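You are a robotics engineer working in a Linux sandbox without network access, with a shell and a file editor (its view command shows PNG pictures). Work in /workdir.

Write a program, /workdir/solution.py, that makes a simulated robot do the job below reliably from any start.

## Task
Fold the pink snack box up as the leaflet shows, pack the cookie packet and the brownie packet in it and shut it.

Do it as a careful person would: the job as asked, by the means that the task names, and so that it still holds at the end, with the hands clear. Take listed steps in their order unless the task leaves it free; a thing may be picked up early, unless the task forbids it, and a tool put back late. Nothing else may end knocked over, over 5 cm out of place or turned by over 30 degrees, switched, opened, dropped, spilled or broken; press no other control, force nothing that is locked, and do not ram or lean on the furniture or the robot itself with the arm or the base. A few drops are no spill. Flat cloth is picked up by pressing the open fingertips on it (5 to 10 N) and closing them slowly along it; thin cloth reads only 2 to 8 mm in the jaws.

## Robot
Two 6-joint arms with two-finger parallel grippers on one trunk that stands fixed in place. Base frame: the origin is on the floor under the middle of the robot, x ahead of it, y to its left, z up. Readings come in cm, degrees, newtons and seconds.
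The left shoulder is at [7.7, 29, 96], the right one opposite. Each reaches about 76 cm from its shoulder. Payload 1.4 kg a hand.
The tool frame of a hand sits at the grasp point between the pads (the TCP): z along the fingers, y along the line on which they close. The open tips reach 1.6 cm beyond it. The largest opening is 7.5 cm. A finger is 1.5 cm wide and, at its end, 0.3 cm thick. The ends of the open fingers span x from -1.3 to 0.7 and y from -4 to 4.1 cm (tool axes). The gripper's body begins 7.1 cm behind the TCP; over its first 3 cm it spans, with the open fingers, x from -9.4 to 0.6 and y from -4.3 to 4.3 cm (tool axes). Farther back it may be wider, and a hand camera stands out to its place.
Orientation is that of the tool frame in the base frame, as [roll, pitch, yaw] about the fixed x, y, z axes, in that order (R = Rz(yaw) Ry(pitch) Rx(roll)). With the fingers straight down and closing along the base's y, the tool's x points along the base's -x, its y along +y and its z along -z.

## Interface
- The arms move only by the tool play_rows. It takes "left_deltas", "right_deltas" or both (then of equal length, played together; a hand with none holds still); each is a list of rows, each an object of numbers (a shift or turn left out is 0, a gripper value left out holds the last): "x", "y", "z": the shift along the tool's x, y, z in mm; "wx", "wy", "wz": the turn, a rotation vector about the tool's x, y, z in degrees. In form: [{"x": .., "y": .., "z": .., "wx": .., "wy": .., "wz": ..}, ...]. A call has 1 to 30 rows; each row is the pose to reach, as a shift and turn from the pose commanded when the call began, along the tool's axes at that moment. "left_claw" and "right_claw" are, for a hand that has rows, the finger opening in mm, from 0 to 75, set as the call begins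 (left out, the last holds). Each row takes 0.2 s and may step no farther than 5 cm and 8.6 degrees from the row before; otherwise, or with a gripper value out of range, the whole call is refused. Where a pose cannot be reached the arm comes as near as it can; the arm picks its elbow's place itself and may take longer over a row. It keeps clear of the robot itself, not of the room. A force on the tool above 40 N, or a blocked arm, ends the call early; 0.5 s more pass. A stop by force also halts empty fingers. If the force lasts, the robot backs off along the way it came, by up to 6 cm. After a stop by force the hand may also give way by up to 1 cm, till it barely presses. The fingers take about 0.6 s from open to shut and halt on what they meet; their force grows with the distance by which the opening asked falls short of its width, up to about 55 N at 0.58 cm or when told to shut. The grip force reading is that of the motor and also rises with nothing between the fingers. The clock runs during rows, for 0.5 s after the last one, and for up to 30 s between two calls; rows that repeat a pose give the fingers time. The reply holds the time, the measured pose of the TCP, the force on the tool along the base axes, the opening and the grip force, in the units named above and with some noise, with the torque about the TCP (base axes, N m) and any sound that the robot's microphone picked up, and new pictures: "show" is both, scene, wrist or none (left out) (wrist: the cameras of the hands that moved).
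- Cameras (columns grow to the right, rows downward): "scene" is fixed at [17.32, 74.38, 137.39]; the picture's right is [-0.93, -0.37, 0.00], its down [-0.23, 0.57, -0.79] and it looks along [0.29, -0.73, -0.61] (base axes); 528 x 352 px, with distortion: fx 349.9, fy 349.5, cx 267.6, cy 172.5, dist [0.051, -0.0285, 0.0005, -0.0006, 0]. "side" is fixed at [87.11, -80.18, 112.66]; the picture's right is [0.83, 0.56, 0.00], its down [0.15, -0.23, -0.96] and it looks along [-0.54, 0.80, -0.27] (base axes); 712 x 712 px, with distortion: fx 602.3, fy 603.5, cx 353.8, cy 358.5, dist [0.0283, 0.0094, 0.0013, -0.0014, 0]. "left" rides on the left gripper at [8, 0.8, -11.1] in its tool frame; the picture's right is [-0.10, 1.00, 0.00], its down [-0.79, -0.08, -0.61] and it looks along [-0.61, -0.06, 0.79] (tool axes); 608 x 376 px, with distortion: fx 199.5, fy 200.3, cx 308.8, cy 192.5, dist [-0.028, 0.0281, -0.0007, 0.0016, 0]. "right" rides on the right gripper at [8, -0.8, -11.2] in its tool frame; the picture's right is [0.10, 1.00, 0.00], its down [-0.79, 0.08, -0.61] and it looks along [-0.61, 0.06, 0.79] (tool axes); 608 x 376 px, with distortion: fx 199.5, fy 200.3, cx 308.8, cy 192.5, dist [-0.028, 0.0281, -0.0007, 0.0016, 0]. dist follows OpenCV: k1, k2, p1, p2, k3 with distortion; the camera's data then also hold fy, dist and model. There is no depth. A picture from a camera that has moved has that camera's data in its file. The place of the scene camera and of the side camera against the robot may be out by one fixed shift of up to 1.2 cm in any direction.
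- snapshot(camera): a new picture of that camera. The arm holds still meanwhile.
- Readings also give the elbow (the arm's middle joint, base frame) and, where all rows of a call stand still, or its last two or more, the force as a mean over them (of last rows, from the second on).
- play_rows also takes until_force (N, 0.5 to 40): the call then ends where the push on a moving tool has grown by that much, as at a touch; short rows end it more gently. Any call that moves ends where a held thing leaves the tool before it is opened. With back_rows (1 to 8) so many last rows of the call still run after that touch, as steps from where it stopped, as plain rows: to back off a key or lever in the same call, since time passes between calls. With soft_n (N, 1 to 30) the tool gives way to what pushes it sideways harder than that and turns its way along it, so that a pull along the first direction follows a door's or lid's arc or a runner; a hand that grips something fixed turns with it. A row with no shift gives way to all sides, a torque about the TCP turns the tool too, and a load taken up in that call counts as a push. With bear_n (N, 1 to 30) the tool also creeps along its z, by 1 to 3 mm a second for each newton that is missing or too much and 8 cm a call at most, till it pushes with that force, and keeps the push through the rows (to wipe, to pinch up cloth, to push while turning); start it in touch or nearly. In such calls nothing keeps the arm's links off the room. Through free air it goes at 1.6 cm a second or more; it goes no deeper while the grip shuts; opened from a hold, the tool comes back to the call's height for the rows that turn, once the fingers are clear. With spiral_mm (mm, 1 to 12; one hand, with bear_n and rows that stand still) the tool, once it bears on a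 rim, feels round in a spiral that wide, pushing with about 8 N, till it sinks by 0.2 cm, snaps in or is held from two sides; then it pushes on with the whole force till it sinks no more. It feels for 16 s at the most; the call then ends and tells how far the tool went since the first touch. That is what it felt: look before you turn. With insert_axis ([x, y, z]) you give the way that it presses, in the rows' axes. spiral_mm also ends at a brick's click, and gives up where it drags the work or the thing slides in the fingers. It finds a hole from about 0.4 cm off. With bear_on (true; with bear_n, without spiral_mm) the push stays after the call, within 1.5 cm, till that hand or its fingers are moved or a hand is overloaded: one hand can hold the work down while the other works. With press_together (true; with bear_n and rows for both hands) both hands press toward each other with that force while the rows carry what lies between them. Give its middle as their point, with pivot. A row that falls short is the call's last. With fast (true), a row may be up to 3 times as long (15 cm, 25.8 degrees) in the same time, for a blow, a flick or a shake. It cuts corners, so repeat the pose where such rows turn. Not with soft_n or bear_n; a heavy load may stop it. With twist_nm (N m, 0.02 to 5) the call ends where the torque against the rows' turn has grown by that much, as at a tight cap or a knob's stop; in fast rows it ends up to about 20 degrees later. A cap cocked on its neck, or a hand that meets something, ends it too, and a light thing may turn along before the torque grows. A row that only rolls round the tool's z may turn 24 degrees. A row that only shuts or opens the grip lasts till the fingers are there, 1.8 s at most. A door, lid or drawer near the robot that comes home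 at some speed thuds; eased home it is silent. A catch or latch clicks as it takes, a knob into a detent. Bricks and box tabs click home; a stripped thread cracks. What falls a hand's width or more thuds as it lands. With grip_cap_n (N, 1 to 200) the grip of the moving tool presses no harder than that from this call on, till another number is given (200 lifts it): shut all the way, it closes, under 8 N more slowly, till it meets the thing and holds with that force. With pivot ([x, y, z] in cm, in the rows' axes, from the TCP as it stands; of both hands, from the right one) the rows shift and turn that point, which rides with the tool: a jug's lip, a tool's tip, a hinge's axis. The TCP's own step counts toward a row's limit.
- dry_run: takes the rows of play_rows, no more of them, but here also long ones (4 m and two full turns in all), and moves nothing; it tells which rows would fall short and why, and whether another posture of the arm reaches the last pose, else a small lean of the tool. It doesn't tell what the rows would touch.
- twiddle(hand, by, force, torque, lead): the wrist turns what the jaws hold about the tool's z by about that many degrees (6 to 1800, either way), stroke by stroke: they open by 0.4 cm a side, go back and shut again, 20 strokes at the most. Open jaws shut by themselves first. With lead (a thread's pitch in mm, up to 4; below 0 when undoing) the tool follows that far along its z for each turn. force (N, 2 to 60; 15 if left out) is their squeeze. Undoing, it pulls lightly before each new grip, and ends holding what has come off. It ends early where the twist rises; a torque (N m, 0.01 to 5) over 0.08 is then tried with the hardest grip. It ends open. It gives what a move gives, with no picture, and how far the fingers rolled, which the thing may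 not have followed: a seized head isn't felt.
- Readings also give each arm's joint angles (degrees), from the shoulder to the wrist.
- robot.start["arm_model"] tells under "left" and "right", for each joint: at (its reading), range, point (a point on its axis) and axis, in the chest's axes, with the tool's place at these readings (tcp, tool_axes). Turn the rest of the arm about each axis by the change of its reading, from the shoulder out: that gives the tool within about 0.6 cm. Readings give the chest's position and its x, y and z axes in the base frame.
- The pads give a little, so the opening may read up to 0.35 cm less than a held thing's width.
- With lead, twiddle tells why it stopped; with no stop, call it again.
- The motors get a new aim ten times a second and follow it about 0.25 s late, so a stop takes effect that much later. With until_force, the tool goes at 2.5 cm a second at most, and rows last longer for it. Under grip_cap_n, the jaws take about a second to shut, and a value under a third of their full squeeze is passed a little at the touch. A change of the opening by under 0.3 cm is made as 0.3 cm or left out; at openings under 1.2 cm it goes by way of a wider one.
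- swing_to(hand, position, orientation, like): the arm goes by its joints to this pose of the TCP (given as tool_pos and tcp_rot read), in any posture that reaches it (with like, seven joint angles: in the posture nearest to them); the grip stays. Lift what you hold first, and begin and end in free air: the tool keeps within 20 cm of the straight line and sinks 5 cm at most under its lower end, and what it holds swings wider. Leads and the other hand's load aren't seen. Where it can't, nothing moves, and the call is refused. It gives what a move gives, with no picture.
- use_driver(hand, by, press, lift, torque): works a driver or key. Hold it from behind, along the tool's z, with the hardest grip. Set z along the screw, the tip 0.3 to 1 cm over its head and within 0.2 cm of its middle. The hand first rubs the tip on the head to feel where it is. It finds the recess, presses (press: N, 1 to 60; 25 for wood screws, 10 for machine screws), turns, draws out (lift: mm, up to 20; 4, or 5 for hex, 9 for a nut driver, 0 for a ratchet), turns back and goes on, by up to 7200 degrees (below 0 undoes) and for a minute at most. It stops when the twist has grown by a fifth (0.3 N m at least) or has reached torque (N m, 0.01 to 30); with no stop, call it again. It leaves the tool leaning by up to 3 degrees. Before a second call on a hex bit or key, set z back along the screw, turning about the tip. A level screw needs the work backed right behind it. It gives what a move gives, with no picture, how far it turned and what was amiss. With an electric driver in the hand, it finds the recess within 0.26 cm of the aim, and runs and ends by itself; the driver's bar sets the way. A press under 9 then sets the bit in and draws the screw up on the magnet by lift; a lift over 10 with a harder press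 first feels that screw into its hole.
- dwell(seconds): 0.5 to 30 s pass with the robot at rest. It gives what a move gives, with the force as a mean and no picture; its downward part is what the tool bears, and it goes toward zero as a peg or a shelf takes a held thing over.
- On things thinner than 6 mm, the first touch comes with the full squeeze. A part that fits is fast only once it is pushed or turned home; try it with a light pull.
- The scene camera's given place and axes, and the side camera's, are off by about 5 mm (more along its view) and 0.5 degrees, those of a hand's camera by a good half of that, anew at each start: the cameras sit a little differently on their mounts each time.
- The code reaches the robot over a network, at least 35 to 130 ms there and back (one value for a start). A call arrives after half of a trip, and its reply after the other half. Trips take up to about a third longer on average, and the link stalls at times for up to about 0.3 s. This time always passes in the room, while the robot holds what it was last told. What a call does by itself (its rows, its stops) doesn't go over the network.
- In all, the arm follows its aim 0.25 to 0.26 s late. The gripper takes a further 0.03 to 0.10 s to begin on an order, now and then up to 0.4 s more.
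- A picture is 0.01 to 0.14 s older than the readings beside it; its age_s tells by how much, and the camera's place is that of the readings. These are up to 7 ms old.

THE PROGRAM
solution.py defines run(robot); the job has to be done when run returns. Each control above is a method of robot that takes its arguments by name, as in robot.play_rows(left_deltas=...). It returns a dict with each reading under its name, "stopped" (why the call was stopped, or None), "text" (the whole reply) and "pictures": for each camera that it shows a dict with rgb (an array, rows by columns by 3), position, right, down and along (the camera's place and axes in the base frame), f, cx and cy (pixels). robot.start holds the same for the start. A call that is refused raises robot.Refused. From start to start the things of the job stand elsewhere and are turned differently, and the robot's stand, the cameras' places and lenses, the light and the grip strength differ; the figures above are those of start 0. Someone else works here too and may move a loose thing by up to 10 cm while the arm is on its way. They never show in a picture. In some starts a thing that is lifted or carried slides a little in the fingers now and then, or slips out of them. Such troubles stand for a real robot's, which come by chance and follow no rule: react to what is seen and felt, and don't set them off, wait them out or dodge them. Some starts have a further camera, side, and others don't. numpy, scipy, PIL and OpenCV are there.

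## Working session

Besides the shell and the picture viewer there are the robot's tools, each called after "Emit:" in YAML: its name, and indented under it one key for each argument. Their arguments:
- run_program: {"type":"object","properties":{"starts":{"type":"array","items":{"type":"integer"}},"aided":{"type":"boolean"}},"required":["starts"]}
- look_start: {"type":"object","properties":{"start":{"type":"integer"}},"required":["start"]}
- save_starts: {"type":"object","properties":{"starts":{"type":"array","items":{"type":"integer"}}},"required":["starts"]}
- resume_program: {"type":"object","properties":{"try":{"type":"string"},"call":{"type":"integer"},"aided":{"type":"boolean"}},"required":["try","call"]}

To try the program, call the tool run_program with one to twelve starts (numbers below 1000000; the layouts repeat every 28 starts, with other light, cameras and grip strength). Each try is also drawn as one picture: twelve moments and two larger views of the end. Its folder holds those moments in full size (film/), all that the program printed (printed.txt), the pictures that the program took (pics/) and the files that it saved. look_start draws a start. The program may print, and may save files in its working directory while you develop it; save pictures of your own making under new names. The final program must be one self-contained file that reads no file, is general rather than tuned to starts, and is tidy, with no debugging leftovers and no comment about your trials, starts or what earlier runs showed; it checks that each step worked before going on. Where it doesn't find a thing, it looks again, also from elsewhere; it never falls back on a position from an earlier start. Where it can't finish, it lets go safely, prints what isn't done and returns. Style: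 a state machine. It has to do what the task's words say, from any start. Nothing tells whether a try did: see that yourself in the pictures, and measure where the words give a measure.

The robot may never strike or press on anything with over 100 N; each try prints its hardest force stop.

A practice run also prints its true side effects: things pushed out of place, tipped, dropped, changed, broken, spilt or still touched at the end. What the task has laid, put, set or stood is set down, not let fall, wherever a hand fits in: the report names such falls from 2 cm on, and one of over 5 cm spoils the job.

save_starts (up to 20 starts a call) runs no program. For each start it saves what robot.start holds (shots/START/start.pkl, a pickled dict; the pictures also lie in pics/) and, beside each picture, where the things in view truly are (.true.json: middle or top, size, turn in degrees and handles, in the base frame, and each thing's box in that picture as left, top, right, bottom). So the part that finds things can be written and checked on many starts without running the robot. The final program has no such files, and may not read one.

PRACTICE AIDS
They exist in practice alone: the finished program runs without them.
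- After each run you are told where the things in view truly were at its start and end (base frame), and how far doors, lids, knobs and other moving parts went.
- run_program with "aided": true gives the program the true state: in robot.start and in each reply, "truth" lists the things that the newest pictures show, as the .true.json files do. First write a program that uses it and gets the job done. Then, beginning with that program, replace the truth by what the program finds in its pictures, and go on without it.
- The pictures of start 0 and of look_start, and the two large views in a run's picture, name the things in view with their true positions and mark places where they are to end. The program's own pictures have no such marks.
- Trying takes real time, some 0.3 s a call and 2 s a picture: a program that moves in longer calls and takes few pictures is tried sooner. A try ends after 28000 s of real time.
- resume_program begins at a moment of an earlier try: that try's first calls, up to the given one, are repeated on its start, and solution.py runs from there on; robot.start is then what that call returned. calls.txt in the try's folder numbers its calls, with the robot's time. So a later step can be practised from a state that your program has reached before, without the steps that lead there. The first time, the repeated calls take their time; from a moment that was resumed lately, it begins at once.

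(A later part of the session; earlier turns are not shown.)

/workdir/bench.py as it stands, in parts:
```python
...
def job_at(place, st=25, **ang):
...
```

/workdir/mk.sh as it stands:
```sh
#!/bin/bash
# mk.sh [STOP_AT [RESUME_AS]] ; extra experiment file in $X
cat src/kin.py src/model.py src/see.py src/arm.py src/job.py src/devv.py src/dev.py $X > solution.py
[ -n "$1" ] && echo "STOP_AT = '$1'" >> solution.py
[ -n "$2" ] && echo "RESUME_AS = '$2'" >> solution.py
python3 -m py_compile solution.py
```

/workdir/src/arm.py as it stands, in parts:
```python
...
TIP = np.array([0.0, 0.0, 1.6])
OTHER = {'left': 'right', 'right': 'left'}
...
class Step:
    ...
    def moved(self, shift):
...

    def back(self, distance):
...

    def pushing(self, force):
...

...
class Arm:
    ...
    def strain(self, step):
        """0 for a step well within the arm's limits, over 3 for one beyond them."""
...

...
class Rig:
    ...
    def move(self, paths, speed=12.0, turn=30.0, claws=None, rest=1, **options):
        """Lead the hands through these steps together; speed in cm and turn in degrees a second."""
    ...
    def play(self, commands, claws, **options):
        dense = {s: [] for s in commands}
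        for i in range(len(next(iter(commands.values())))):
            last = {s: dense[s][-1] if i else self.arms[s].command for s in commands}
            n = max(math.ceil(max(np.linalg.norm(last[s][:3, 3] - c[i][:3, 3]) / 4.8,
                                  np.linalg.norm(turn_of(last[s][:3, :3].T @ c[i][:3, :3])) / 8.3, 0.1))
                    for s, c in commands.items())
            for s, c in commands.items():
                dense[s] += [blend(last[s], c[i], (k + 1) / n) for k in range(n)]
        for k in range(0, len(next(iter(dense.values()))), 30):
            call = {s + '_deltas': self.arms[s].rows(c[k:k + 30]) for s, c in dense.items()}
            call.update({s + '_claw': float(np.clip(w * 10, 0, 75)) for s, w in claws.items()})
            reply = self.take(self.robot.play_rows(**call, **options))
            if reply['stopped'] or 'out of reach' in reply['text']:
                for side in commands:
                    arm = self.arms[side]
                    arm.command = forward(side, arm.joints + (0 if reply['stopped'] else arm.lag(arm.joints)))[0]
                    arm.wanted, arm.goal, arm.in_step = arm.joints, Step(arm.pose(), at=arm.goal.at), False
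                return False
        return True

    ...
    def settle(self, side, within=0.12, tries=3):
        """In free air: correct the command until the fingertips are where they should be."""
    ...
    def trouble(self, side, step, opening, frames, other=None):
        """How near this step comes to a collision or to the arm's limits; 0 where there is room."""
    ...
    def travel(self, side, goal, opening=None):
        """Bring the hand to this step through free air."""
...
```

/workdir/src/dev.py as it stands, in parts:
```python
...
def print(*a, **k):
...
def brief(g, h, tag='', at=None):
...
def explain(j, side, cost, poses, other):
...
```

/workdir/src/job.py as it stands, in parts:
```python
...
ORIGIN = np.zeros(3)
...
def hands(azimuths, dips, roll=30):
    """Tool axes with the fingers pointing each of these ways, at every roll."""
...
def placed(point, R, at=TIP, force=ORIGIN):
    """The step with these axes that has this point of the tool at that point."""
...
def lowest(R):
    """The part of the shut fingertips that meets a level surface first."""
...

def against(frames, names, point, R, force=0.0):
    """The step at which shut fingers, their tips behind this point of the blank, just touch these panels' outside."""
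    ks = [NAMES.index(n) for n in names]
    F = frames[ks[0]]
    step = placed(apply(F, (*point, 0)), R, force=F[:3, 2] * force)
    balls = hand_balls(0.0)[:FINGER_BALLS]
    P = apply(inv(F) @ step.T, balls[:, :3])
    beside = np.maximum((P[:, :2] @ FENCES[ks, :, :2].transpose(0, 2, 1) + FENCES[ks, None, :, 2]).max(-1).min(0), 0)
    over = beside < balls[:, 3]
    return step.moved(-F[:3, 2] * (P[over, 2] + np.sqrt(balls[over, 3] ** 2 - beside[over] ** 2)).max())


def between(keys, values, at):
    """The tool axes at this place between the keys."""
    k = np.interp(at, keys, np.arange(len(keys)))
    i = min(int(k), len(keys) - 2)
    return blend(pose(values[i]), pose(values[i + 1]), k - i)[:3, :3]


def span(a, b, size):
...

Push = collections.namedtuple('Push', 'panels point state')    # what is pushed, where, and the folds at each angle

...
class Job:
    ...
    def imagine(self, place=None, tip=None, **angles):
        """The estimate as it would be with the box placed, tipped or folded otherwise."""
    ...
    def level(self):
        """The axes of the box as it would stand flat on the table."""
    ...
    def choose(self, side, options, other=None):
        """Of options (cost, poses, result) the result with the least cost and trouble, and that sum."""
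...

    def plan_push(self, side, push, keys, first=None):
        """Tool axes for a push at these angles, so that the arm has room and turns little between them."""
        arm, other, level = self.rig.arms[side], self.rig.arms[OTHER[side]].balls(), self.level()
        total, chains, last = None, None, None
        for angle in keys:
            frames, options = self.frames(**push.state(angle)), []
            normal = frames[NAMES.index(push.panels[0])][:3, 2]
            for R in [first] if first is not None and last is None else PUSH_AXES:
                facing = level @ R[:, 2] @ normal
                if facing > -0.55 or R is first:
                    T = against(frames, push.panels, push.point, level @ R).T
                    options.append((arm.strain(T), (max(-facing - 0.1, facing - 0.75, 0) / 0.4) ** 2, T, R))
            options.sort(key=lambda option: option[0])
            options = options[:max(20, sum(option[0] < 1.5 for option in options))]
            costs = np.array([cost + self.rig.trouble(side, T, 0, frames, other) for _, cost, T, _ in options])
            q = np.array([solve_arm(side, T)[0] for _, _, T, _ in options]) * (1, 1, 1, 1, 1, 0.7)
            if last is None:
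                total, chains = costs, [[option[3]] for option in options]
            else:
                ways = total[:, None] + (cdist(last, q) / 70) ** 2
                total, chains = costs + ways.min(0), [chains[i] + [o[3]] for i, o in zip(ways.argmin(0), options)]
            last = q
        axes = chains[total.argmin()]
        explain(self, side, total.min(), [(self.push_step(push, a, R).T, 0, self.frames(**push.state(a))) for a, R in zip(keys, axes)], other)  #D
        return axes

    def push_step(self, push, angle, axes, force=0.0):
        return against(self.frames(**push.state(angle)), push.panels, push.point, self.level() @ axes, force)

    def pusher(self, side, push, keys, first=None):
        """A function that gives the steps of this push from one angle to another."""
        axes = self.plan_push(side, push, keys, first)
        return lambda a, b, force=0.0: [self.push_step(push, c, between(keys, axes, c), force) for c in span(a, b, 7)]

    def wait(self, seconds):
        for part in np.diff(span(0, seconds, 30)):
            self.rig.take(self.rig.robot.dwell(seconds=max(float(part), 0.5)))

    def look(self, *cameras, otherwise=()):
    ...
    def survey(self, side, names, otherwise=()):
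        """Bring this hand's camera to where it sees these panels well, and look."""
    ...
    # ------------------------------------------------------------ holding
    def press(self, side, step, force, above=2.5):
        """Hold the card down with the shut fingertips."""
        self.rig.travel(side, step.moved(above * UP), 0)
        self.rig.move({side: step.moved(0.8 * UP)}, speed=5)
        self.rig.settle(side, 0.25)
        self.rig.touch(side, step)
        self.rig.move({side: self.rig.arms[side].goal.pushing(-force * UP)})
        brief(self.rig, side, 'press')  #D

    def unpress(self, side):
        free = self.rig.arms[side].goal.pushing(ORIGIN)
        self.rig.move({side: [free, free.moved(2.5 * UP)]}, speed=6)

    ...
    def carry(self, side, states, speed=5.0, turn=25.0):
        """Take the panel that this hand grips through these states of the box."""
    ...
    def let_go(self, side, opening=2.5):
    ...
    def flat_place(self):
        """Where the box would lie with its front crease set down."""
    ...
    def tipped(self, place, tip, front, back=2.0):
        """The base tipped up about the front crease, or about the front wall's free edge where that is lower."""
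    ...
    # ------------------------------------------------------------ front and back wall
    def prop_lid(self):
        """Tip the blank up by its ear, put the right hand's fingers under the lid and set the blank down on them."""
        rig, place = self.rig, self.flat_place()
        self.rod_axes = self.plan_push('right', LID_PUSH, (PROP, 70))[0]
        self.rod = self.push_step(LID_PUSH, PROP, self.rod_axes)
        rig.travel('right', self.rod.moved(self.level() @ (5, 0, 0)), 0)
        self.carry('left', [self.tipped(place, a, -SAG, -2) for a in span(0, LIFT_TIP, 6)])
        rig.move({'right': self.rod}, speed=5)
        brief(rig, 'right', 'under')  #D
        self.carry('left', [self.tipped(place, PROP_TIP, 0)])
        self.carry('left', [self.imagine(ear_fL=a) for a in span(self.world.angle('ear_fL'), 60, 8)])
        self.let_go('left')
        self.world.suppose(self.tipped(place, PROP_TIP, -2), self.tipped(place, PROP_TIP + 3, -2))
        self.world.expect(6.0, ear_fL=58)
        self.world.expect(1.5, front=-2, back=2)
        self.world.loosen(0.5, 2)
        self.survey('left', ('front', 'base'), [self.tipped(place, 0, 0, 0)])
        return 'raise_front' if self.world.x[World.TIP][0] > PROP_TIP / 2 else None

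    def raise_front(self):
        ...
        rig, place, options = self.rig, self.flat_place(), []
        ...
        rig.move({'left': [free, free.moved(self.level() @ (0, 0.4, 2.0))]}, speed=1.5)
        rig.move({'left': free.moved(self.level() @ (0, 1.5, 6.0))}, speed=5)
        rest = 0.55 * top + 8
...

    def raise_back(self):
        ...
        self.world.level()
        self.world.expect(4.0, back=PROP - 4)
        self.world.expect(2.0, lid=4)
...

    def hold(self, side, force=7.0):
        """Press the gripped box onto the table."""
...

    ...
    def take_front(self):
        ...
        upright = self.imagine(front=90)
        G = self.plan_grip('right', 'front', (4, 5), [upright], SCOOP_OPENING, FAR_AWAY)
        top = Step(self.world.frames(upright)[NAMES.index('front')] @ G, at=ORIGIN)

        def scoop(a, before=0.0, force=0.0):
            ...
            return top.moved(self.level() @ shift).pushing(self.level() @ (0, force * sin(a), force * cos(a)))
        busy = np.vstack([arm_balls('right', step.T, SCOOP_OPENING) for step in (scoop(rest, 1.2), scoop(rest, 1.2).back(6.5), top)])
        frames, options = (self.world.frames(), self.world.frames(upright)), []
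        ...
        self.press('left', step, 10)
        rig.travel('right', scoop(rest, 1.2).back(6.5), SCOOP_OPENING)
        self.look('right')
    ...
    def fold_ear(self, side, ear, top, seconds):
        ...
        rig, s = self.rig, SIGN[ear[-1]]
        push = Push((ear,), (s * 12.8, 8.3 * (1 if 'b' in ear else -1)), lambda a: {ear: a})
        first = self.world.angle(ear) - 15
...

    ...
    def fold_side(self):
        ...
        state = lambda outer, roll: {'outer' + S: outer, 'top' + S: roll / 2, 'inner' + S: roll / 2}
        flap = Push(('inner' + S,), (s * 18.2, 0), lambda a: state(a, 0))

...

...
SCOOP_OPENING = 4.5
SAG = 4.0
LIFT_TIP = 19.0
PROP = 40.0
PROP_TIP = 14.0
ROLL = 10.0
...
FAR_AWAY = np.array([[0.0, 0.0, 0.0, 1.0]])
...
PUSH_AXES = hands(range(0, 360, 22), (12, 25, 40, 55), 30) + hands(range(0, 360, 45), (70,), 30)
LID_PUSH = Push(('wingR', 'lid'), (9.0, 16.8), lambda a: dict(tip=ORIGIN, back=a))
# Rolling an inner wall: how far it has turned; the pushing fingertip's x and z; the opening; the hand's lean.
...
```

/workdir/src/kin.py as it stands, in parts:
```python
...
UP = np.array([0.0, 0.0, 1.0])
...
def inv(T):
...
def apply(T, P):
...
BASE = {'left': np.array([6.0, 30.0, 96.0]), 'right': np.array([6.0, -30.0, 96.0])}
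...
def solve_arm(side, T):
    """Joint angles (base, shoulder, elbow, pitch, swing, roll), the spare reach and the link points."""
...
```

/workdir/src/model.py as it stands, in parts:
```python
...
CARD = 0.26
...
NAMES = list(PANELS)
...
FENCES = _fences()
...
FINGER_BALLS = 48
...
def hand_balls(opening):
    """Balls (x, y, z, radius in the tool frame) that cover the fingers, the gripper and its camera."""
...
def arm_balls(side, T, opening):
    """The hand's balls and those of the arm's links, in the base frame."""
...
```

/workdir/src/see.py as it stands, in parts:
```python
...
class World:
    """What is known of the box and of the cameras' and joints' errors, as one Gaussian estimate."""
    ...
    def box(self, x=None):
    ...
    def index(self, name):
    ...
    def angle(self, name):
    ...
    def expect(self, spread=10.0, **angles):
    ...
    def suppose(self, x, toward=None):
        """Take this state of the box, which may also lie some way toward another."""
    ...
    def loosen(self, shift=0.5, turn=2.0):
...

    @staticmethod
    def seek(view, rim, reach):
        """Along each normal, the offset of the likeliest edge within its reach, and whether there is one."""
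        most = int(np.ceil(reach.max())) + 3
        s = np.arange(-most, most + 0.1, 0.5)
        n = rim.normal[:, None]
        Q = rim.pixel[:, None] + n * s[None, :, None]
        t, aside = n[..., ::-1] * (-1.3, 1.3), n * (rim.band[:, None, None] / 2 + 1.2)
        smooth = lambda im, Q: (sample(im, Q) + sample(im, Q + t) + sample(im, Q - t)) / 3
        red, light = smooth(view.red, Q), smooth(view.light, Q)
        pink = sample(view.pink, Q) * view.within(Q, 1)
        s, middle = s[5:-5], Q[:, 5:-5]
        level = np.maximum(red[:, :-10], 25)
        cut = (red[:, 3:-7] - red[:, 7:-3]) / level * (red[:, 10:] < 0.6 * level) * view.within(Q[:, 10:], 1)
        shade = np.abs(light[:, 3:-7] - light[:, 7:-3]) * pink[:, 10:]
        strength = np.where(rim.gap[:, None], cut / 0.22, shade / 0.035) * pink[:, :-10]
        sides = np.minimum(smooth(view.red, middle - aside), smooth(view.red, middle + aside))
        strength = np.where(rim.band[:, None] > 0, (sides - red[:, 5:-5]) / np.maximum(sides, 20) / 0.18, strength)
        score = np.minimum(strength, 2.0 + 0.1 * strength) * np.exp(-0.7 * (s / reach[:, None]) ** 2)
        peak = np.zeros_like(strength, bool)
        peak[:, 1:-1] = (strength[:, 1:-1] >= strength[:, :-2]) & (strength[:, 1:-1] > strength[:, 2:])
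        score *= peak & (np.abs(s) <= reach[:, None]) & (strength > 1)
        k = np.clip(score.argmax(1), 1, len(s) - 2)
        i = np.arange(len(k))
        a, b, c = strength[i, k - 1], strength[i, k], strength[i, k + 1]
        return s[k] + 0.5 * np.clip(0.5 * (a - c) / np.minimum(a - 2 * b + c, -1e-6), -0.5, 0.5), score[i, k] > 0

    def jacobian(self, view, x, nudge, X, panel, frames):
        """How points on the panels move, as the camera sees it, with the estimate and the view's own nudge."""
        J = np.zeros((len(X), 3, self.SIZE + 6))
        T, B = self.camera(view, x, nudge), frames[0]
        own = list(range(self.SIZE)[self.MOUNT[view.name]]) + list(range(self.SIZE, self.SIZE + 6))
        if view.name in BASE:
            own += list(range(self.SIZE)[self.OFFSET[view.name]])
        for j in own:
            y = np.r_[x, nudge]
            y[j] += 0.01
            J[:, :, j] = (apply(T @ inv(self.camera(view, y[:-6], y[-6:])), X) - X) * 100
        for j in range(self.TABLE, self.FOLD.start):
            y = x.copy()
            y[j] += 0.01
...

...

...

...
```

```bash
cd /workdir && python3 - <<'E'
s=open('src/arm.py').read()
s=s.replace('''                for side in commands:
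                    arm = self.arms[side]
                    arm.command = forward''','''                for side in BASE if reply['stopped'] else commands:
                    arm = self.arms[side]
                    arm.command = forward''')
open('src/arm.py','w').write(s)
s=open('src/job.py').read()
a=s.index("    def press(self"); b=s.index("    def unpress(self")
s=s[:a]+'''    def press(self, side, step, force, above=2.5):
        """Hold the card down with the shut fingertips."""
        self.rig.travel(side, step.moved(above * UP), 0)
        self.rig.settle(side, 0.25)
        self.rig.move({side: [step.moved(0.2 * UP).pushing(-1.5 * UP), step.pushing(-force * UP)]}, speed=3.5)
        brief(self.rig, side, 'press')  #D

'''+s[b:]
a=s.index("    def prop_lid(self"); b=s.index("    def hold(self")
s=s[:a]+'''    def prop(self, place, tip, front):
        """The right hand's step under the wing of the blank, when that is tipped by so much."""
        return against(self.world.frames(self.tipped(place, tip, front, 0)), *LID_PUSH[:2], self.level() @ self.rod_axes)

    def prop_lid(self):
        """Tip the blank up by its ear, put the right hand's fingers under the lid and set the blank down on them."""
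        rig, place = self.rig, self.flat_place()
        self.rod_axes = self.plan_push('right', LID_PUSH, (2 * LOW_TIP, 45, 75))[0]
        rod = self.prop(place, PROP_TIP - 2, 0)
        rig.travel('right', rod.moved(self.level() @ (6, 0, 0)), 0)
        self.carry('left', [self.tipped(place, a, -SAG, -2) for a in span(0, LIFT_TIP, 6)])
        rig.move({'right': [rod, self.prop(place, PROP_TIP, 0)]}, speed=5)
        brief(rig, 'right', 'under')  #D
        self.carry('left', [self.tipped(place, PROP_TIP, 0)])
        self.carry('left', [self.imagine(ear_fL=a) for a in span(self.world.angle('ear_fL'), 60, 8)])
        self.let_go('left')
        self.world.suppose(self.tipped(place, PROP_TIP, -2), self.tipped(place, PROP_TIP + 3, -2))
        self.world.expect(6.0, ear_fL=58)
        self.world.expect(1.5, front=-2, back=2)
        self.world.loosen(0.5, 2)
        self.survey('left', ('front', 'base'), [self.tipped(place, 0, 0, 0)])
        return 'raise_front' if self.world.x[World.TIP][0] > PROP_TIP / 2 else None

    def raise_front(self):
        """With the front wall held flat, raise the rest of the blank nearly upright, so that their crease takes the bend."""
        rig, options = self.rig, []
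        place = self.flat_place()
        bent = lambda a: self.tipped(place, a, a, 5)
        for u, top in itertools.product((-3, 0, 3), (85, 75, 65)):
            frames = self.world.frames(bent(top)), self.world.frames()
            for R in hands((30, 50, 70, 90, 110), (75, 65, 55, 45), 30):
                step = placed(apply(frames[0][1], (u, -8.4, CARD)), self.level() @ R, lowest(R))
                poses = [(step.pushing(-11 * UP), 0, frames[0]), (step.moved(3 * UP), 0, frames[1])]
                options.append(((85 - top) / 20 + (R[2, 2] + 1) * 2, poses, (step, top)))
        (step, top), _ = self.choose('left', options)
        self.press('left', step, 11, 4)
        tilt = Push(LID_PUSH.panels, LID_PUSH.point, lambda a: dict(place=bent(a)[World.PLACE], tip=bent(a)[World.TIP], front=a, back=5))
        self.world.suppose(bent(top))
        push = self.pusher('right', tilt, span(PROP_TIP + 5, top, 30), self.rod_axes)
        rig.move({'right': push(PROP_TIP + 5, top, 0.8)}, speed=8, rest=6)
        brief(rig, 'right', f'tipped {top}')  #D
        rig.move({'right': push(top, PROP_TIP + 5) + [self.prop(place, PROP_TIP, 40)]}, speed=9)
        free = rig.arms['left'].goal.pushing(ORIGIN)
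        rig.move({'left': [free, free.moved(self.level() @ (0, 0.4, 2.0))]}, speed=1.5)
        rig.move({'left': free.moved(self.level() @ (0, 1.5, 6.0)), 'right': self.prop(place, LOW_TIP, 40)}, speed=5)
        rest = 0.47 * top
        self.world.suppose(self.tipped(place, LOW_TIP, rest), self.tipped(place, LOW_TIP + 3, rest))
        self.world.expect(6.0, front=rest)
        self.world.loosen(0.7, 2.5)
        self.survey('left', ('front', 'base'))
        return 'raise_back'

    def raise_back(self):
        """With the left flap held down, swing the lid far over the base so that the back wall stays up."""
        rig, place, options = self.rig, self.flat_place(), []
        frames = [self.frames(place=place, tip=ORIGIN, back=a) for a in (BACK_BEND, 125, 100)]
        for u, R in itertools.product((-12, -15.5, -17.5), hands((-20, 0, 20, 45, 70), (80, 70, 60, 50), 30)):
            step = placed(apply(frames[0][0], (u, 1.5, CARD)), self.level() @ R, lowest(R))
            options.append(((R[2, 2] + 1) * 4 - 0.1 * u, [(step.pushing(-14 * UP), 0, F) for F in frames], step))
        step, cost = self.choose('left', options)
        print('back holder', apply(inv(frames[0][0]), apply(step.T, step.at)), self.level().T @ step.T[:3, 2], cost)  #D
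        self.press('left', step, 14, 3.5)
        self.world.suppose(self.imagine(place))
        self.world.level()
        self.world.expect(4.0, back=2 * LOW_TIP)
        self.world.expect(2.0, lid=4, wingR=4)
        self.world.loosen(0.5, 2)
        self.look('left')
        self.world.expect(2.0, lid=0, wingR=0)
        push = self.pusher('right', LID_PUSH, (2 * LOW_TIP, 45, 75, 110, BACK_BEND), self.rod_axes)
        for a, b in ((2 * LOW_TIP, 60), (60, 110), (110, BACK_BEND)):  #D
            rig.move({'right': push(a, b, 1.3)}, speed=7)  #D
            brief(rig, 'right', f'rod {b}')  #D
        self.wait(10)
        brief(rig, 'right', 'held')  #D
        rig.move({'right': push(BACK_BEND, 68)}, speed=8)
        rig.move({'right': rig.arms['right'].goal.moved(self.level() @ (7, 0, 2))}, speed=8)
        self.world.expect(8.0, back=85)
        self.world.loosen(0.5, 3)
        self.survey('right', ('front', 'back', 'ear_bR'))
        return 'take_front'

'''+s[b:]
a=s.index("        busy = np.vstack([arm_balls('right', step.T, SCOOP"); b=s.index("        rig.travel('right', scoop(rest, 1.2).back(6.5), SCOOP_OPENING)")
s=s[:a]+s[b:]
s=s.replace("[upright], SCOOP_OPENING, FAR_AWAY)","[upright], SCOOP_OPENING)")
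s=s.replace("PROP = 40.0\n","LOW_TIP = 9.0\nBACK_BEND = 156.0\n").replace("(9.0, 16.8), lambda a: dict(tip","(8.4, 18.5), lambda a: dict(tip")
open('src/job.py','w').write(s)
E
./mk.sh && (python3 fake.py 25 > /tmp/a.txt 2>&1 & python3 fake.py 21 > /tmp/b.txt 2>&1; wait); tail -n +4 /tmp/a.txt;  tail -n +4 /tmp/b.txt
```

```text
place ear_fL left [ 1.   -0.03  0.  ] 85 True 2 2 0.23 [ 42.   6. -95.] 0.0
== 45 t72 -> prop_lid 
 plan prop_lid r cost 9.7 worst 0/3 7.1 strain 1.2 ball 71 gap -0.3 table [ 10  85  36  25 149   9]
== 55 t89 -> raise_front 
 plan raise_front r cost 4.0 worst 0/4 1.0 strain 0.0 ball 42 gap -0.1 wingR [ 10  73  47  25 149  10]
call 61 arms gap 22.5 table -1.6 shelf 8.5
call 62 arms gap 17.9 table -1.6 shelf 5.7
== 64 t114 -> raise_back 
back holder [-15.5    1.5    0.26] [ 0.32 -0.12 -0.94] 1.7912295168563663
call 65 arms gap 17.6 table -1.6 shelf 7.1
call 66 arms gap 26.2 table -1.6 shelf 22.0
 plan raise_back r cost 9.3 worst 0/5 6.4 strain 0.6 ball 71 gap -0.3 table [ 10  83  38  23 149   9]
call 68 arms gap 23.3 table -0.4 shelf 22.0
== 76 t149 -> take_front 
== 86 t160 -> fold_ears 
shift to [ 44.   0. -90.]
== 108 t209 -> hand_over 
== 118 t223 -> fold_ears 
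== 135 t263 -> fold_side 
side [ 0.    0.26 -0.97] -1 50
== 156 t291 -> None 
time 291 calls 156
place ear_fL left [ 0.92 -0.39  0.  ] 85 True 2 2 0.31 [ 38.  13. -95.] 0.2
== 45 t72 -> prop_lid 
 plan prop_lid r cost 5.5 worst 0/3 3.3 strain 0.0 ball 48 gap -0.2 table [ 17  76  58   2 145  49]
== 55 t88 -> raise_front 
 plan raise_front r cost 3.0 worst 0/4 1.0 strain 0.0 ball 41 gap -0.0 wingR [ 17  66  66   4 144  50]
call 61 arms gap 20.7 table -0.3 shelf 6.8
call 62 arms gap 21.6 table -0.3 shelf 7.8
== 64 t114 -> raise_back 
back holder [-15.5    1.5    0.26] [ 0.32 -0.12 -0.94] 1.7912295168563663
call 65 arms gap 20.7 table -0.3 shelf 10.3
call 66 arms gap 25.4 table -0.3 shelf 18.0
 plan raise_back r cost 5.9 worst 0/5 3.3 strain 0.0 ball 48 gap -0.2 table [ 17  76  59   2 144  49]
call 68 arms gap 23.1 table 0.1 shelf 18.0
== 76 t146 -> take_front 
== 86 t161 -> fold_ears 
shift to [ 43.  13. -90.]
== 108 t210 -> hand_over 
== 118 t226 -> fold_ears 
== 135 t267 -> fold_side 
side [ 0.    0.37 -0.93] 0 50
== 156 t294 -> None 
time 294 calls 156
```

```bash
cd /workdir && cat > /tmp/t.py <<'E'
import sys; sys.path.insert(0,'/workdir')
from bench import *
for place in ((42,6,-95),(38,9,-100),(38,14,-95),(42,20,-95),(38,20,-105)):
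    j=job_at(place); j.world.x[36]=76; out=[]
    for pt in ((8.4,18.5),(9.0,17.5)):
      for a in (18,24,30):
        push=Push(LID_PUSH.panels,pt,LID_PUSH.state); F=j.frames(**push.state(a)); n=F[NAMES.index('wingR')][:3,2]; best=[]
        for R in PUSH_AXES:
            f=j.level()@R[:,2]@n
            if f>-0.55:
                T=against(F,push.panels,pt,j.level()@R).T
                if j.rig.arms['right'].strain(T)<3: best.append((j.rig.trouble('right',T,0,F,FAR_AWAY),f,R[:,2],apply(inv(j.world.box()),apply(T,TIP))[2]))
        c,f,z,h=min(best,key=lambda b:b[0]); out.append(f'{a}:{c:.1f}(f{f:.2f} z{h:.1f})')
    sys.stdout.write(f'{place} '+' '.join(out)+'\n')
E
python3 /tmp/t.py
```

```text
(42, 6, -95) 18:5.8(f-0.42 z0.4) 24:1.6(f-0.41 z1.2) 30:0.5(f-0.21 z4.0) 18:3.3(f-0.42 z0.4) 24:0.6(f-0.41 z1.7) 30:0.3(f-0.21 z3.9)
(38, 9, -100) 18:3.3(f-0.42 z0.4) 24:1.0(f-0.41 z1.8) 30:0.5(f-0.21 z4.0) 18:3.3(f-0.42 z0.4) 24:0.6(f-0.41 z1.7) 30:0.3(f-0.21 z3.9)
(38, 14, -95) 18:3.3(f-0.42 z0.4) 24:1.0(f-0.41 z1.8) 30:0.5(f-0.21 z4.0) 18:3.3(f-0.42 z0.4) 24:0.6(f-0.41 z1.7) 30:0.3(f-0.21 z3.9)
(42, 20, -95) 18:10.2(f-0.52 z-1.1) 24:2.6(f-0.55 z0.2) 30:1.3(f-0.21 z4.0) 18:6.3(f-0.52 z-0.4) 24:1.3(f-0.55 z0.9) 30:0.3(f-0.21 z3.9)
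(38, 20, -105) 18:3.3(f-0.42 z0.4) 24:1.0(f-0.41 z1.8) 30:0.5(f-0.03 z4.6) 18:2.3(f-0.32 z0.7) 24:0.6(f-0.41 z1.7) 30:0.3(f-0.03 z4.4)
```

```bash
cd /workdir && python3 - <<'E'
s=open('src/job.py').read()
s=s.replace("2 * LOW_TIP, 45, 75))[0]","PROP, 60))[0]").replace("(2 * LOW_TIP, 45, 75, 110, BACK_BEND)","(PROP, 60, 90, 120, BACK_BEND)").replace("2 * LOW_TIP","PROP")
s=s.replace("rod = self.prop(place, PROP_TIP - 2, 0)","rod = self.prop(place, PROP_TIP - 1.5, 0)").replace("rig.move({'right': [rod, self.prop(place, PROP_TIP, 0)]}, speed=5)","rig.move({'right': rod}, speed=5)")
s=s.replace("self.carry('left', [self.tipped(place, PROP_TIP, 0)])","self.carry('left', [self.tipped(place, PROP_TIP - 1.5, 0)])")
s=s.replace("self.tipped(place, PROP_TIP, -2), self.tipped(place, PROP_TIP + 3, -2))","self.tipped(place, PROP_TIP - 1.5, -1), self.tipped(place, PROP_TIP + 1.5, -1))")
s=s.replace("rig.move({'left': free.moved(self.level() @ (0, 1.5, 6.0)), 'right': self.prop(place, LOW_TIP, 40)}, speed=5)","rig.move({'left': free.moved(self.level() @ (0, 1.5, 6.0))}, speed=5)")
s=s.replace("self.prop(place, PROP_TIP, 40)]","self.prop(place, PROP_TIP + 1, 40)]")
s=s.replace("LOW_TIP = 9.0\n","PROP = 30.0\n").replace("LOW_TIP","PROP_TIP").replace("(8.4, 18.5), lambda","(8.6, 18.3), lambda")
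s=s.replace("self.press('left', step, 14, 3.5)","self.press('left', step, 14, 4)").replace("self.world.expect(4.0, back=PROP)","self.world.expect(4.0, back=PROP - 4)")
open('src/job.py','w').write(s)
E
./mk.sh fold_ears && (python3 fake.py 25 > /tmp/a.txt 2>&1 & python3 fake.py 21 > /tmp/b.txt 2>&1; wait); tail -n +6 /tmp/a.txt;  tail -n +6 /tmp/b.txt; ./mk.sh fold_side
```

```text
 plan prop_lid r cost 2.5 worst 0/2 1.1 strain 0.0 ball 42 gap -0.1 wingR [ 10  75  46  23 149   9]
== 55 t88 -> raise_front 
 plan raise_front r cost 3.8 worst 0/4 1.1 strain 0.0 ball 42 gap -0.1 wingR [ 10  71  50  24 149  10]
== 64 t114 -> raise_back 
back holder [-15.5    1.5    0.26] [ 0.32 -0.12 -0.94] 1.7912295168563663
 plan raise_back r cost 3.3 worst 0/5 1.1 strain 0.0 ball 42 gap -0.1 wingR [ 10  75  47  23 149   9]
== 76 t149 -> take_front 
== 86 t163 -> fold_ears 
time 163 calls 86
== 55 t88 -> raise_front 
== 64 t113 -> raise_back 
back holder [-15.5    1.5    0.26] [ 0.32 -0.12 -0.94] 1.7912295168563663
== 76 t145 -> take_front 
== 86 t159 -> fold_ears 
time 159 calls 86
```

Emit:
run_program:
  starts: [25,21]
  aided: true

```text
start 25: the program ran to its end; ended at 118 s after 62 calls; force stops 0; side effects: snack box right dust is still touched; snack cookies is still touched; picture: runs/017_start25/film.png
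truly, at the start (base frame, cm): pink snack box middle [45.2, 7.1, 76.1], turned -106.0 degrees; cookie packet middle [60.1, -20.4, 77.6], turned -130.0 degrees; pink snack box inside top [45.6, 7.0, 76.3], turned -106.0 degrees; brownie packet middle [54.5, -27.2, 77.6], turned -130.0 degrees; pink snack box front wall middle [36.8, 9.5, 76.1], turned to 0.0 degrees (shut 90.0, open 0.0); pink snack box right front ear middle [33.8, -1.3, 76.1], turned to -0.0 degrees (shut 90.0, open 0.0); pink snack box left front ear middle [39.9, 20.3, 76.1], turned to -0.0 degrees (shut 90.0, open 0.0); pink snack box right outer wall middle [42.1, -3.9, 76.1], turned to 0.0 degrees (shut 90.0, open 0.0); pink snack box right wall top middle [41.2, -6.8, 76.1], turned to 0.0 degrees (shut 90.0, open 0.0); pink snack box left outer wall middle [48.3, 18.2, 76.1], turned to 0.0 degrees (shut 90.0, open 0.0); pink snack box right inner wall middle [40.4, -9.6, 76.1], turned to 0.0 degrees (shut 90.0, open 0.0); pink snack box left wall top middle [49.2, 21.1, 76.1], turned to 0.0 degrees (shut 90.0, open 0.0); pink snack box back wall middle [53.7, 4.7, 76.1], turned to -0.0 degrees (shut 90.0, open 0.0); pink snack box left inner wall middle [50.0, 23.9, 76.1], turned to 0.0 degrees (shut 90.0, open 0.0); pink snack box right back ear middle [50.5, -6.0, 76.1], turned to 0.0 degrees (shut 90.0, open 0.0); pink snack box left back ear middle [56.6, 15.5, 76.1], turned to 0.0 degrees (shut 90.0, open 0.0)
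truly, at the end (base frame, cm): pink snack box middle [41.0, 6.4, 77.7], turned -93.0 degrees; cookie packet middle [60.8, -16.0, 77.7], turned -128.0 degrees; pink snack box inside top [41.4, 6.4, 77.9], turned -93.0 degrees; brownie packet middle [54.5, -27.2, 77.6], turned -130.0 degrees; pink snack box right lid wing middle [57.9, -4.1, 80.2], turned to 1.7 degrees (shut 90.0, open 0.0); pink snack box right back ear middle [48.9, -5.2, 79.3], turned to 0.6 degrees (shut 90.0, open 0.0); pink snack box lid middle [58.3, 5.5, 79.6], turned to 0.5 degrees (shut 90.0, open 0.0); pink snack box left front ear middle [32.8, 17.1, 78.5], turned to 55.1 degrees (shut 90.0, open 0.0); pink snack box tuck flap middle [66.5, 5.1, 80.6], turned to 0.0 degrees (shut 90.0, open 0.0); pink snack box front wall middle [32.3, 6.9, 76.8], turned to -0.5 degrees (shut 90.0, open 0.0); pink snack box left outer wall middle [41.7, 17.9, 77.1], turned to 0.6 degrees (shut 90.0, open 0.0); pink snack box back wall middle [49.8, 6.0, 78.6], turned to 0.8 degrees (shut 90.0, open 0.0); pink snack box left wall top middle [41.9, 20.9, 76.9], turned to 0.2 degrees (shut 90.0, open 0.0); snack board middle [57.3, -23.8, 76.3], turned -130.0 degrees; pink snack box left back ear middle [50.3, 17.1, 77.9], turned to 0.0 degrees (shut 90.0, open 0.0); pink snack box left inner wall middle [42.0, 23.8, 76.8], turned to 0.1 degrees (shut 90.0, open 0.0)
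truly, parts that move: pink snack box front wall turns from 90 (shut) to 0 (open) degrees: 0 at the start, -3.5 to 0.1 on the way, -0.5 at the end; pink snack box right front ear turns from 90 (shut) to 0 (open) degrees: -0 at the start, -0 to 0.3 on the way, 0.3 at the end; pink snack box left front ear turns from 90 (shut) to 0 (open) degrees: -0 at the start, -0 to 103.3 on the way, 55.1 at the end; pink snack box right outer wall turns from 90 (shut) to 0 (open) degrees: 0 at the start, 0 to 0.8 on the way, 0.3 at the end; pink snack box right wall top turns from 90 (shut) to 0 (open) degrees: 0 at the start, 0 to 0 on the way, 0 at the end; pink snack box left outer wall turns from 90 (shut) to 0 (open) degrees: 0 at the start, 0 to 0.9 on the way, 0.6 at the end; pink snack box right inner wall turns from 90 (shut) to 0 (open) degrees: 0 at the start, 0 to 0 on the way, 0 at the end; pink snack box left wall top turns from 90 (shut) to 0 (open) degrees: 0 at the start, 0 to 0.2 on the way, 0.2 at the end

start 21: the program ran to its end; ended at 113 s after 60 calls; force stops 0; side effects: snack cookies is still touched; snack box right dust is still touched; picture: runs/017_start21/film.png
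truly, at the start (base frame, cm): pink snack box middle [37.5, 7.9, 76.1], turned -97.0 degrees; cookie packet middle [48.5, -13.7, 77.6], turned -103.0 degrees; pink snack box inside top [37.9, 7.9, 76.3], turned -97.0 degrees; brownie packet middle [46.4, -22.2, 77.6], turned -103.0 degrees; pink snack box front wall middle [28.8, 9.0, 76.1], turned to 0.0 degrees (shut 90.0, open 0.0); pink snack box right front ear middle [27.6, -2.2, 76.1], turned to -0.0 degrees (shut 90.0, open 0.0); pink snack box left front ear middle [30.2, 20.1, 76.1], turned to -0.0 degrees (shut 90.0, open 0.0); pink snack box right outer wall middle [36.1, -3.5, 76.1], turned to 0.0 degrees (shut 90.0, open 0.0); pink snack box right wall top middle [35.8, -6.4, 76.1], turned to 0.0 degrees (shut 90.0, open 0.0); pink snack box left outer wall middle [38.8, 19.4, 76.1], turned to 0.0 degrees (shut 90.0, open 0.0); pink snack box right inner wall middle [35.4, -9.4, 76.1], turned to 0.0 degrees (shut 90.0, open 0.0); pink snack box back wall middle [46.2, 6.9, 76.1], turned to -0.0 degrees (shut 90.0, open 0.0); pink snack box left wall top middle [39.2, 22.3, 76.1], turned to 0.0 degrees (shut 90.0, open 0.0); pink snack box right back ear middle [44.8, -4.2, 76.1], turned to 0.0 degrees (shut 90.0, open 0.0); pink snack box left inner wall middle [39.5, 25.2, 76.1], turned to 0.0 degrees (shut 90.0, open 0.0); pink snack box left back ear middle [47.4, 18.0, 76.1], turned to 0.0 degrees (shut 90.0, open 0.0)
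truly, at the end (base frame, cm): pink snack box middle [37.4, 10.2, 77.5], turned -97.0 degrees; cookie packet middle [49.0, -13.2, 77.6], turned -112.0 degrees; pink snack box inside top [37.8, 10.2, 77.7], turned -97.0 degrees; brownie packet middle [46.4, -23.3, 77.6], turned -143.0 degrees; pink snack box right lid wing middle [53.6, -1.5, 79.6], turned to 1.8 degrees (shut 90.0, open 0.0); pink snack box right back ear middle [44.5, -2.0, 78.8], turned to 0.3 degrees (shut 90.0, open 0.0); pink snack box lid middle [54.7, 8.0, 78.9], turned to 0.3 degrees (shut 90.0, open 0.0); pink snack box tuck flap middle [62.8, 7.0, 79.7], turned to 0.0 degrees (shut 90.0, open 0.0); pink snack box left outer wall middle [38.9, 21.6, 76.9], turned to 0.6 degrees (shut 90.0, open 0.0); pink snack box left front ear middle [29.9, 21.3, 78.5], turned to 56.0 degrees (shut 90.0, open 0.0); pink snack box front wall middle [28.7, 11.3, 76.8], turned to -0.4 degrees (shut 90.0, open 0.0); pink snack box back wall middle [46.1, 9.1, 78.2], turned to 0.6 degrees (shut 90.0, open 0.0); snack board middle [47.5, -17.9, 76.3], turned -103.0 degrees; pink snack box left wall top middle [39.3, 24.6, 76.7], turned to 0.5 degrees (shut 90.0, open 0.0); pink snack box left back ear middle [47.4, 20.2, 77.5], turned to 0.0 degrees (shut 90.0, open 0.0); pink snack box right outer wall middle [35.9, -1.2, 78.2], turned to 0.2 degrees (shut 90.0, open 0.0)
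truly, parts that move: pink snack box front wall turns from 90 (shut) to 0 (open) degrees: 0 at the start, -3.4 to 0.2 on the way, -0.4 at the end; pink snack box right front ear turns from 90 (shut) to 0 (open) degrees: -0 at the start, -0 to 0.2 on the way, 0.2 at the end; pink snack box left front ear turns from 90 (shut) to 0 (open) degrees: -0 at the start, -0 to 104.5 on the way, 56 at the end; pink snack box right outer wall turns from 90 (shut) to 0 (open) degrees: 0 at the start, 0 to 0.3 on the way, 0.2 at the end; pink snack box right wall top turns from 90 (shut) to 0 (open) degrees: 0 at the start, 0 to 0 on the way, 0 at the end; pink snack box left outer wall turns from 90 (shut) to 0 (open) degrees: 0 at the start, 0 to 1.5 on the way, 0.6 at the end; pink snack box right inner wall turns from 90 (shut) to 0 (open) degrees: 0 at the start, 0 to 0 on the way, -0 at the end; pink snack box back wall turns from 90 (shut) to 0 (open) degrees: -0 at the start, -0.2 to 0.6 on the way, 0.6 at the end
```

```bash
cd /workdir; for d in $(ls -d runs/* | tail -2); do echo "# $d"; sed -n '/-> prop_lid/,$p' $d/out.txt; done
```

```text
# runs/017_start21
== 50 t92 -> prop_lid efL=82 box=37.6,8.4,-99
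 plan prop_lid r cost 9.0 worst 0/2 7.7 strain 0.0 ball 71 gap -0.9 other [ 13  60  81  -5 144  20]
52 carried l -9.1,-9.5,4.5 F -0,0,-0 w 0.23 F=-3 efL=81 box=36.5,9.0,-98,t19,z80.2
53 under r 8.8,17.6,-8.9 F -1,0,-0 w 0.0 box=36.6,8.9,-98,t19,z80.2
54 carried l -9.0,-9.1,4.6 F -0,0,1 w 0.23 F=-1 efL=82 box=37.2,8.6,-99,t11,z78.5
55 carried l -11.1,-9.1,3.9 F 1,-0,-0 w 0.23 F=-2 efL=58 box=37.4,9.2,-98,t10,z78.3
59 look  l 0.81 n142 d 0.5,0.5,-1.4  tip 4/5
== 60 t113 -> None B=1 wR=2 efL=56 oL=1 box=37.4,10.2,-97,t5,z77.5
# runs/017_start25
== 52 t95 -> prop_lid oR=1 efL=83 box=42.0,5.7,-94,t1,z76.4
 plan prop_lid r cost 2.5 worst 0/2 1.1 strain 0.0 ball 42 gap -0.1 wingR [ 10  74  47  23 149   9]
54 carried l -8.9,-9.9,4.6 F 0,1,-1 w 0.2 F=-3 ebR=1 efL=80 box=40.6,5.7,-93,t19,z79.9
55 under r 8.7,18.0,-8.6 F -1,0,-1 w 0.0 F=-4 box=40.7,5.6,-93,t19,z80.0
56 carried l -8.8,-9.3,4.7 F -0,-0,1 w 0.2 F=0 wR=1 efL=81 box=41.2,5.3,-94,t12,z78.6
57 carried l -11.1,-9.4,4.1 F 2,0,-1 w 0.2 F=-1 B=1 wR=2 efL=57 box=41.3,6.1,-94,t10,z78.2
61 look  l 0.85 n138 d 0.5,0.4,-0.8 efL=51/55 tip 7/6
== 62 t118 -> None B=1 ebR=1 wR=2 efL=55 oL=1 box=41.0,6.4,-93,t6,z77.7
```

```bash
cd /workdir && python3 - <<'E'
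s=open('src/job.py').read()
a=s.index("def against("); b=s.index("def between(")
s=s[:a]+'''def against(frames, push, R, force=0.0):
    """The step at which a finger, its tip behind the push's point, just touches the panels' outside."""
    ks = [NAMES.index(n) for n in push.panels]
    F, balls = frames[ks[0]], hand_balls(push.opening)[:FINGER_BALLS]
    finger = -math.copysign(1, R[:, 1] @ F[:3, 2])
    step = placed(apply(F, (*push.point, 0)), R, TIP + (0, finger * push.opening / 2, 0), F[:3, 2] * force)
    balls = balls[balls[:, 1] * finger > 0] if push.opening else balls
    P = apply(inv(F) @ step.T, balls[:, :3])
    beside = np.maximum((P[:, :2] @ FENCES[ks, :, :2].transpose(0, 2, 1) + FENCES[ks, None, :, 2]).max(-1).min(0), 0)
    over = beside < balls[:, 3]
    return step.moved(-F[:3, 2] * (P[over, 2] + np.sqrt(balls[over, 3] ** 2 - beside[over] ** 2)).max())


'''+s[b:]
s=s.replace('''Push = collections.namedtuple('Push', 'panels point state')    # what is pushed, where, and the folds at each angle''',
'''# What is pushed, where, and the box's state at each angle. With an opening, the panel lies between the fingers.
Push = collections.namedtuple('Push', 'panels point state opening', defaults=[0.0])''')
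a=s.index("    def plan_push("); b=s.index("    def wait(")
s=s[:a]+'''    def plan_push(self, side, push, keys, first=None):
        """Tool axes for a push at these angles, so that the arm has room and turns little between them."""
        arm, other, level = self.rig.arms[side], self.rig.arms[OTHER[side]].balls(), self.level()
        total, chains, last = None, None, None
        for angle in keys:
            frames, options = self.world.frames(push.state(angle)), []
            normal = frames[NAMES.index(push.panels[0])][:3, 2]
            for R in [first] if first is not None and last is None else PUSH_AXES:
                _, across, facing = normal @ level @ R
                if facing > -0.5 and (abs(across) > 0.65 or not push.opening) or R is first:
                    T = against(frames, push, level @ R).T
                    cost = (max(-facing - (0.2 if push.opening else 0.1), facing - 0.75, 0) / 0.4) ** 2
                    options.append((arm.strain(T), cost, T, R, np.sign(across) * push.opening))
            options.sort(key=lambda option: option[0])
            options = options[:max(20, sum(option[0] < 1.5 for option in options))]
            costs = np.array([cost + self.rig.trouble(side, T, push.opening, frames, other) for _, cost, T, _, _ in options])
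            q = np.array([(*solve_arm(side, T)[0] * (1, 1, 1, 1, 1, 0.7), 100 * finger) for _, _, T, _, finger in options])
            if last is None:
                total, chains = costs, [[option[3]] for option in options]
            else:
                ways = total[:, None] + (cdist(last, q) / 70) ** 2
                total, chains = costs + ways.min(0), [chains[i] + [o[3]] for i, o in zip(ways.argmin(0), options)]
            last = q
        axes = chains[total.argmin()]
        explain(self, side, total.min(), [(self.push_step(push, a, R).T, push.opening, self.world.frames(push.state(a))) for a, R in zip(keys, axes)], other)  #D
        return axes

    def push_step(self, push, angle, axes, force=0.0):
        return against(self.world.frames(push.state(angle)), push, self.level() @ axes, force)

    def pusher(self, side, push, keys, first=None):
        """A function that gives the steps of this push from one angle to another."""
        axes = self.plan_push(side, push, keys, first)
        return lambda a, b, force=0.0: [self.push_step(push, c, between(keys, axes, c), force) for c in span(a, b, 7)]

'''+s[b:]
a=s.index("    def prop(self"); b=s.index("    def hold(self")
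s=s[:a]+'''    @staticmethod
    def fork(state):
        """The push of the right hand's open fingers round the lid's wing."""
        return Push(('wingR', 'lid'), (8.4, 18.5), state, 7.0)

    def prop_lid(self):
        """Tip the blank up by its ear, put a finger of the right hand under the lid and set the blank down on it."""
        rig, place = self.rig, self.flat_place()
        under = self.fork(lambda a: self.tipped(place, a, 0, 0))
        self.fork_axes = self.plan_push('right', under, (LOW_TIP, LIFT_TIP - 3))[0]
        prop = self.push_step(under, PROP_TIP, self.fork_axes)
        rig.travel('right', prop.moved(self.level() @ (6.5, 0, 0)), under.opening)
        self.carry('left', [self.tipped(place, a, -SAG, -2) for a in span(0, LIFT_TIP, 6)])
        rig.move({'right': prop}, speed=5)
        brief(rig, 'right', 'under')  #D
        self.carry('left', [self.tipped(place, PROP_TIP, 0)])
        self.carry('left', [self.imagine(ear_fL=a) for a in span(self.world.angle('ear_fL'), 60, 8)])
        self.let_go('left')
        self.world.suppose(self.tipped(place, PROP_TIP - 1, -1), self.tipped(place, PROP_TIP + 2, -1))
        self.world.expect(6.0, ear_fL=58)
        self.world.expect(1.5, front=-1, back=1)
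        self.world.loosen(0.5, 2)
        self.survey('left', ('front', 'base'), [self.tipped(place, 0, 0, 0)])
        return 'raise_front' if self.world.x[World.TIP][0] > PROP_TIP / 2 else None

    def raise_front(self):
        """With the front wall held flat, raise the rest of the blank nearly upright, so that their crease takes the bend."""
        rig, place, options = self.rig, self.flat_place(), []
        tilt = self.fork(lambda a: self.tipped(place, a, a, min(a / 8, 5)))
        for u, top in itertools.product((-3, 0, 3), (88, 78, 68)):
            frames = self.world.frames(tilt.state(top)), self.world.frames()
            for R in hands((30, 50, 70, 90, 110), (75, 65, 55, 45), 30):
                step = placed(apply(frames[0][1], (u, -8.6, CARD)), self.level() @ R, lowest(R))
                poses = [(step.pushing(-11 * UP), 0, frames[0]), (step.moved(3 * UP), 0, frames[1])]
                options.append(((88 - top) / 20 + (R[2, 2] + 1) * 2, poses, (step, top)))
        (step, top), _ = self.choose('left', options)
        self.press('left', step, 11, 3.5)
        push = self.pusher('right', tilt, span(PROP_TIP, top, 30), self.fork_axes)
        rig.move({'right': push(PROP_TIP + 2, top, 0.8)}, speed=8, rest=6)
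        brief(rig, 'right', f'tipped {top}')  #D
        rig.move({'right': push(top, PROP_TIP + 4)}, speed=9)
        free = rig.arms['left'].goal.pushing(ORIGIN)
        rig.move({'left': [free, free.moved(self.level() @ (0, 0.4, 2.0))]}, speed=1.5)
        rig.move({'left': free.moved(self.level() @ (0, 1.5, 6.0)), 'right': self.push_step(tilt, LOW_TIP, self.fork_axes)}, speed=5)
        self.world.suppose(self.tipped(place, LOW_TIP, 0.47 * top), self.tipped(place, LOW_TIP + 3, 0.47 * top))
        self.world.expect(6.0, front=0.47 * top)
        self.world.loosen(0.7, 2.5)
        self.survey('left', ('front', 'base'))
        return 'raise_back'

    def raise_back(self):
        """With the left flap held down, raise the lid and the back wall."""
        rig, place, options = self.rig, self.flat_place(), []
        lift = self.fork(lambda a: self.imagine(tip=ORIGIN, back=a, lid=0, wingR=0))
        frames = [self.frames(place=place, tip=ORIGIN, back=a) for a in (BACK_BEND, 125, 100)]
        for u, R in itertools.product((-12, -15.5, -17.5), hands((-20, 0, 20, 45, 70), (80, 70, 60, 50), 30)):
            step = placed(apply(frames[0][0], (u, 1.5, CARD)), self.level() @ R, lowest(R))
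            options.append(((R[2, 2] + 1) * 4 - 0.1 * u, [(step.pushing(-14 * UP), 0, F) for F in frames], step))
        self.press('left', self.choose('left', options)[0], 14, 3)
        self.world.suppose(self.imagine(place))
        self.world.level()
        self.world.expect(4.0, back=1.5 * LOW_TIP)
        self.world.expect(2.0, lid=3, wingR=3)
        self.world.loosen(0.4, 1.5)
        self.look('left')
        push = self.pusher('right', lift, (2 * LOW_TIP, 55, 95), self.fork_axes)
        rig.move({'right': push(2 * LOW_TIP, 95, 1.3)}, speed=7)
        brief(rig, 'right', 'forked')  #D
        rig.move({'right': push(95, 42)}, speed=8)
        rig.move({'right': rig.arms['right'].goal.moved(self.level() @ (6.5, 0, 1))}, speed=8)
        self.world.expect(6.0, back=50)
        self.world.expect(1.5, lid=0, wingR=0)
        self.world.loosen(0.5, 3)
        self.look('left', 'right')
        return 'set_back'

    def set_back(self):
        """Push the lid far over the base, so that the back wall springs back to upright."""
        rig, first = self.rig, self.world.angle('back') - 8
        push = self.pusher('right', Push(('lid', 'wingR'), (5.5, 17.0), lambda a: self.imagine(back=a)), span(first, BACK_BEND, 40))
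        start = push(first, BACK_BEND)[0]
        rig.travel('right', start.moved(self.level() @ (8, 0, 0)), 0)
        rig.move({'right': start}, speed=7)
        rig.move({'right': push(first, 110, 1.3)}, speed=8)  #D
        brief(rig, 'right', 'rod')  #D
        rig.move({'right': push(110, BACK_BEND, 1.5)}, speed=7)
        self.wait(10)
        brief(rig, 'right', 'held')  #D
        rig.move({'right': push(BACK_BEND, 70)}, speed=8)
        self.world.expect(8.0, back=85)
        self.world.loosen(0.5, 3)
        self.survey('right', ('front', 'back', 'ear_bR'))
        return 'take_front'

'''+s[b:]
s=s.replace("lambda a: {ear: a})","lambda a: self.imagine(**{ear: a}))").replace("lambda a: state(a, 0))","lambda a: self.imagine(**state(a, 0)))")
s=s.replace("PROP = 30.0\n","LOW_TIP = 8.0\n").replace("PROP_TIP = 14.0","PROP_TIP = 11.0").replace("LIFT_TIP = 19.0","LIFT_TIP = 17.0")
a=s.index("LID_PUSH = "); s=s[:a]+s[s.index("\n",a)+1:]
open('src/job.py','w').write(s)
E
./mk.sh fold_ears && (python3 fake.py 25 > /tmp/a.txt 2>&1 & python3 fake.py 21 > /tmp/b.txt 2>&1; wait); tail -n +6 /tmp/a.txt;  tail -n +6 /tmp/b.txt; ./mk.sh fold_side
```

```text
== 55 t89 -> raise_front 
== 64 t114 -> raise_back 
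== 73 t131 -> set_back 
 plan set_back r cost 3.8 worst 0/4 1.6 strain 0.0 ball 51 gap 0.3 wingR [ 11  75  63 -17 156  61]
== 82 t158 -> take_front 
== 92 t172 -> fold_ears 
time 172 calls 92
== 55 t88 -> raise_front 
== 64 t113 -> raise_back 
== 73 t129 -> set_back 
 plan set_back r cost 2.3 worst 0/4 1.5 strain 0.0 ball 51 gap 0.3 wingR [ 20  72  74 -32 149  69]
== 82 t156 -> take_front 
== 92 t170 -> fold_ears 
time 170 calls 92
```

```bash
cd /workdir && sed -i 's/(5.5, 17.0), lambda/(6.5, 17.0), lambda/' src/job.py && ./mk.sh fold_side && ls runs/017_start25/*.key
```

```text
runs/017_start25/ck_018_lift_ear.key
runs/017_start25/ck_041_place_blank.key
runs/017_start25/ck_052_prop_lid.key
runs/017_start25/ck_062_None.key
```

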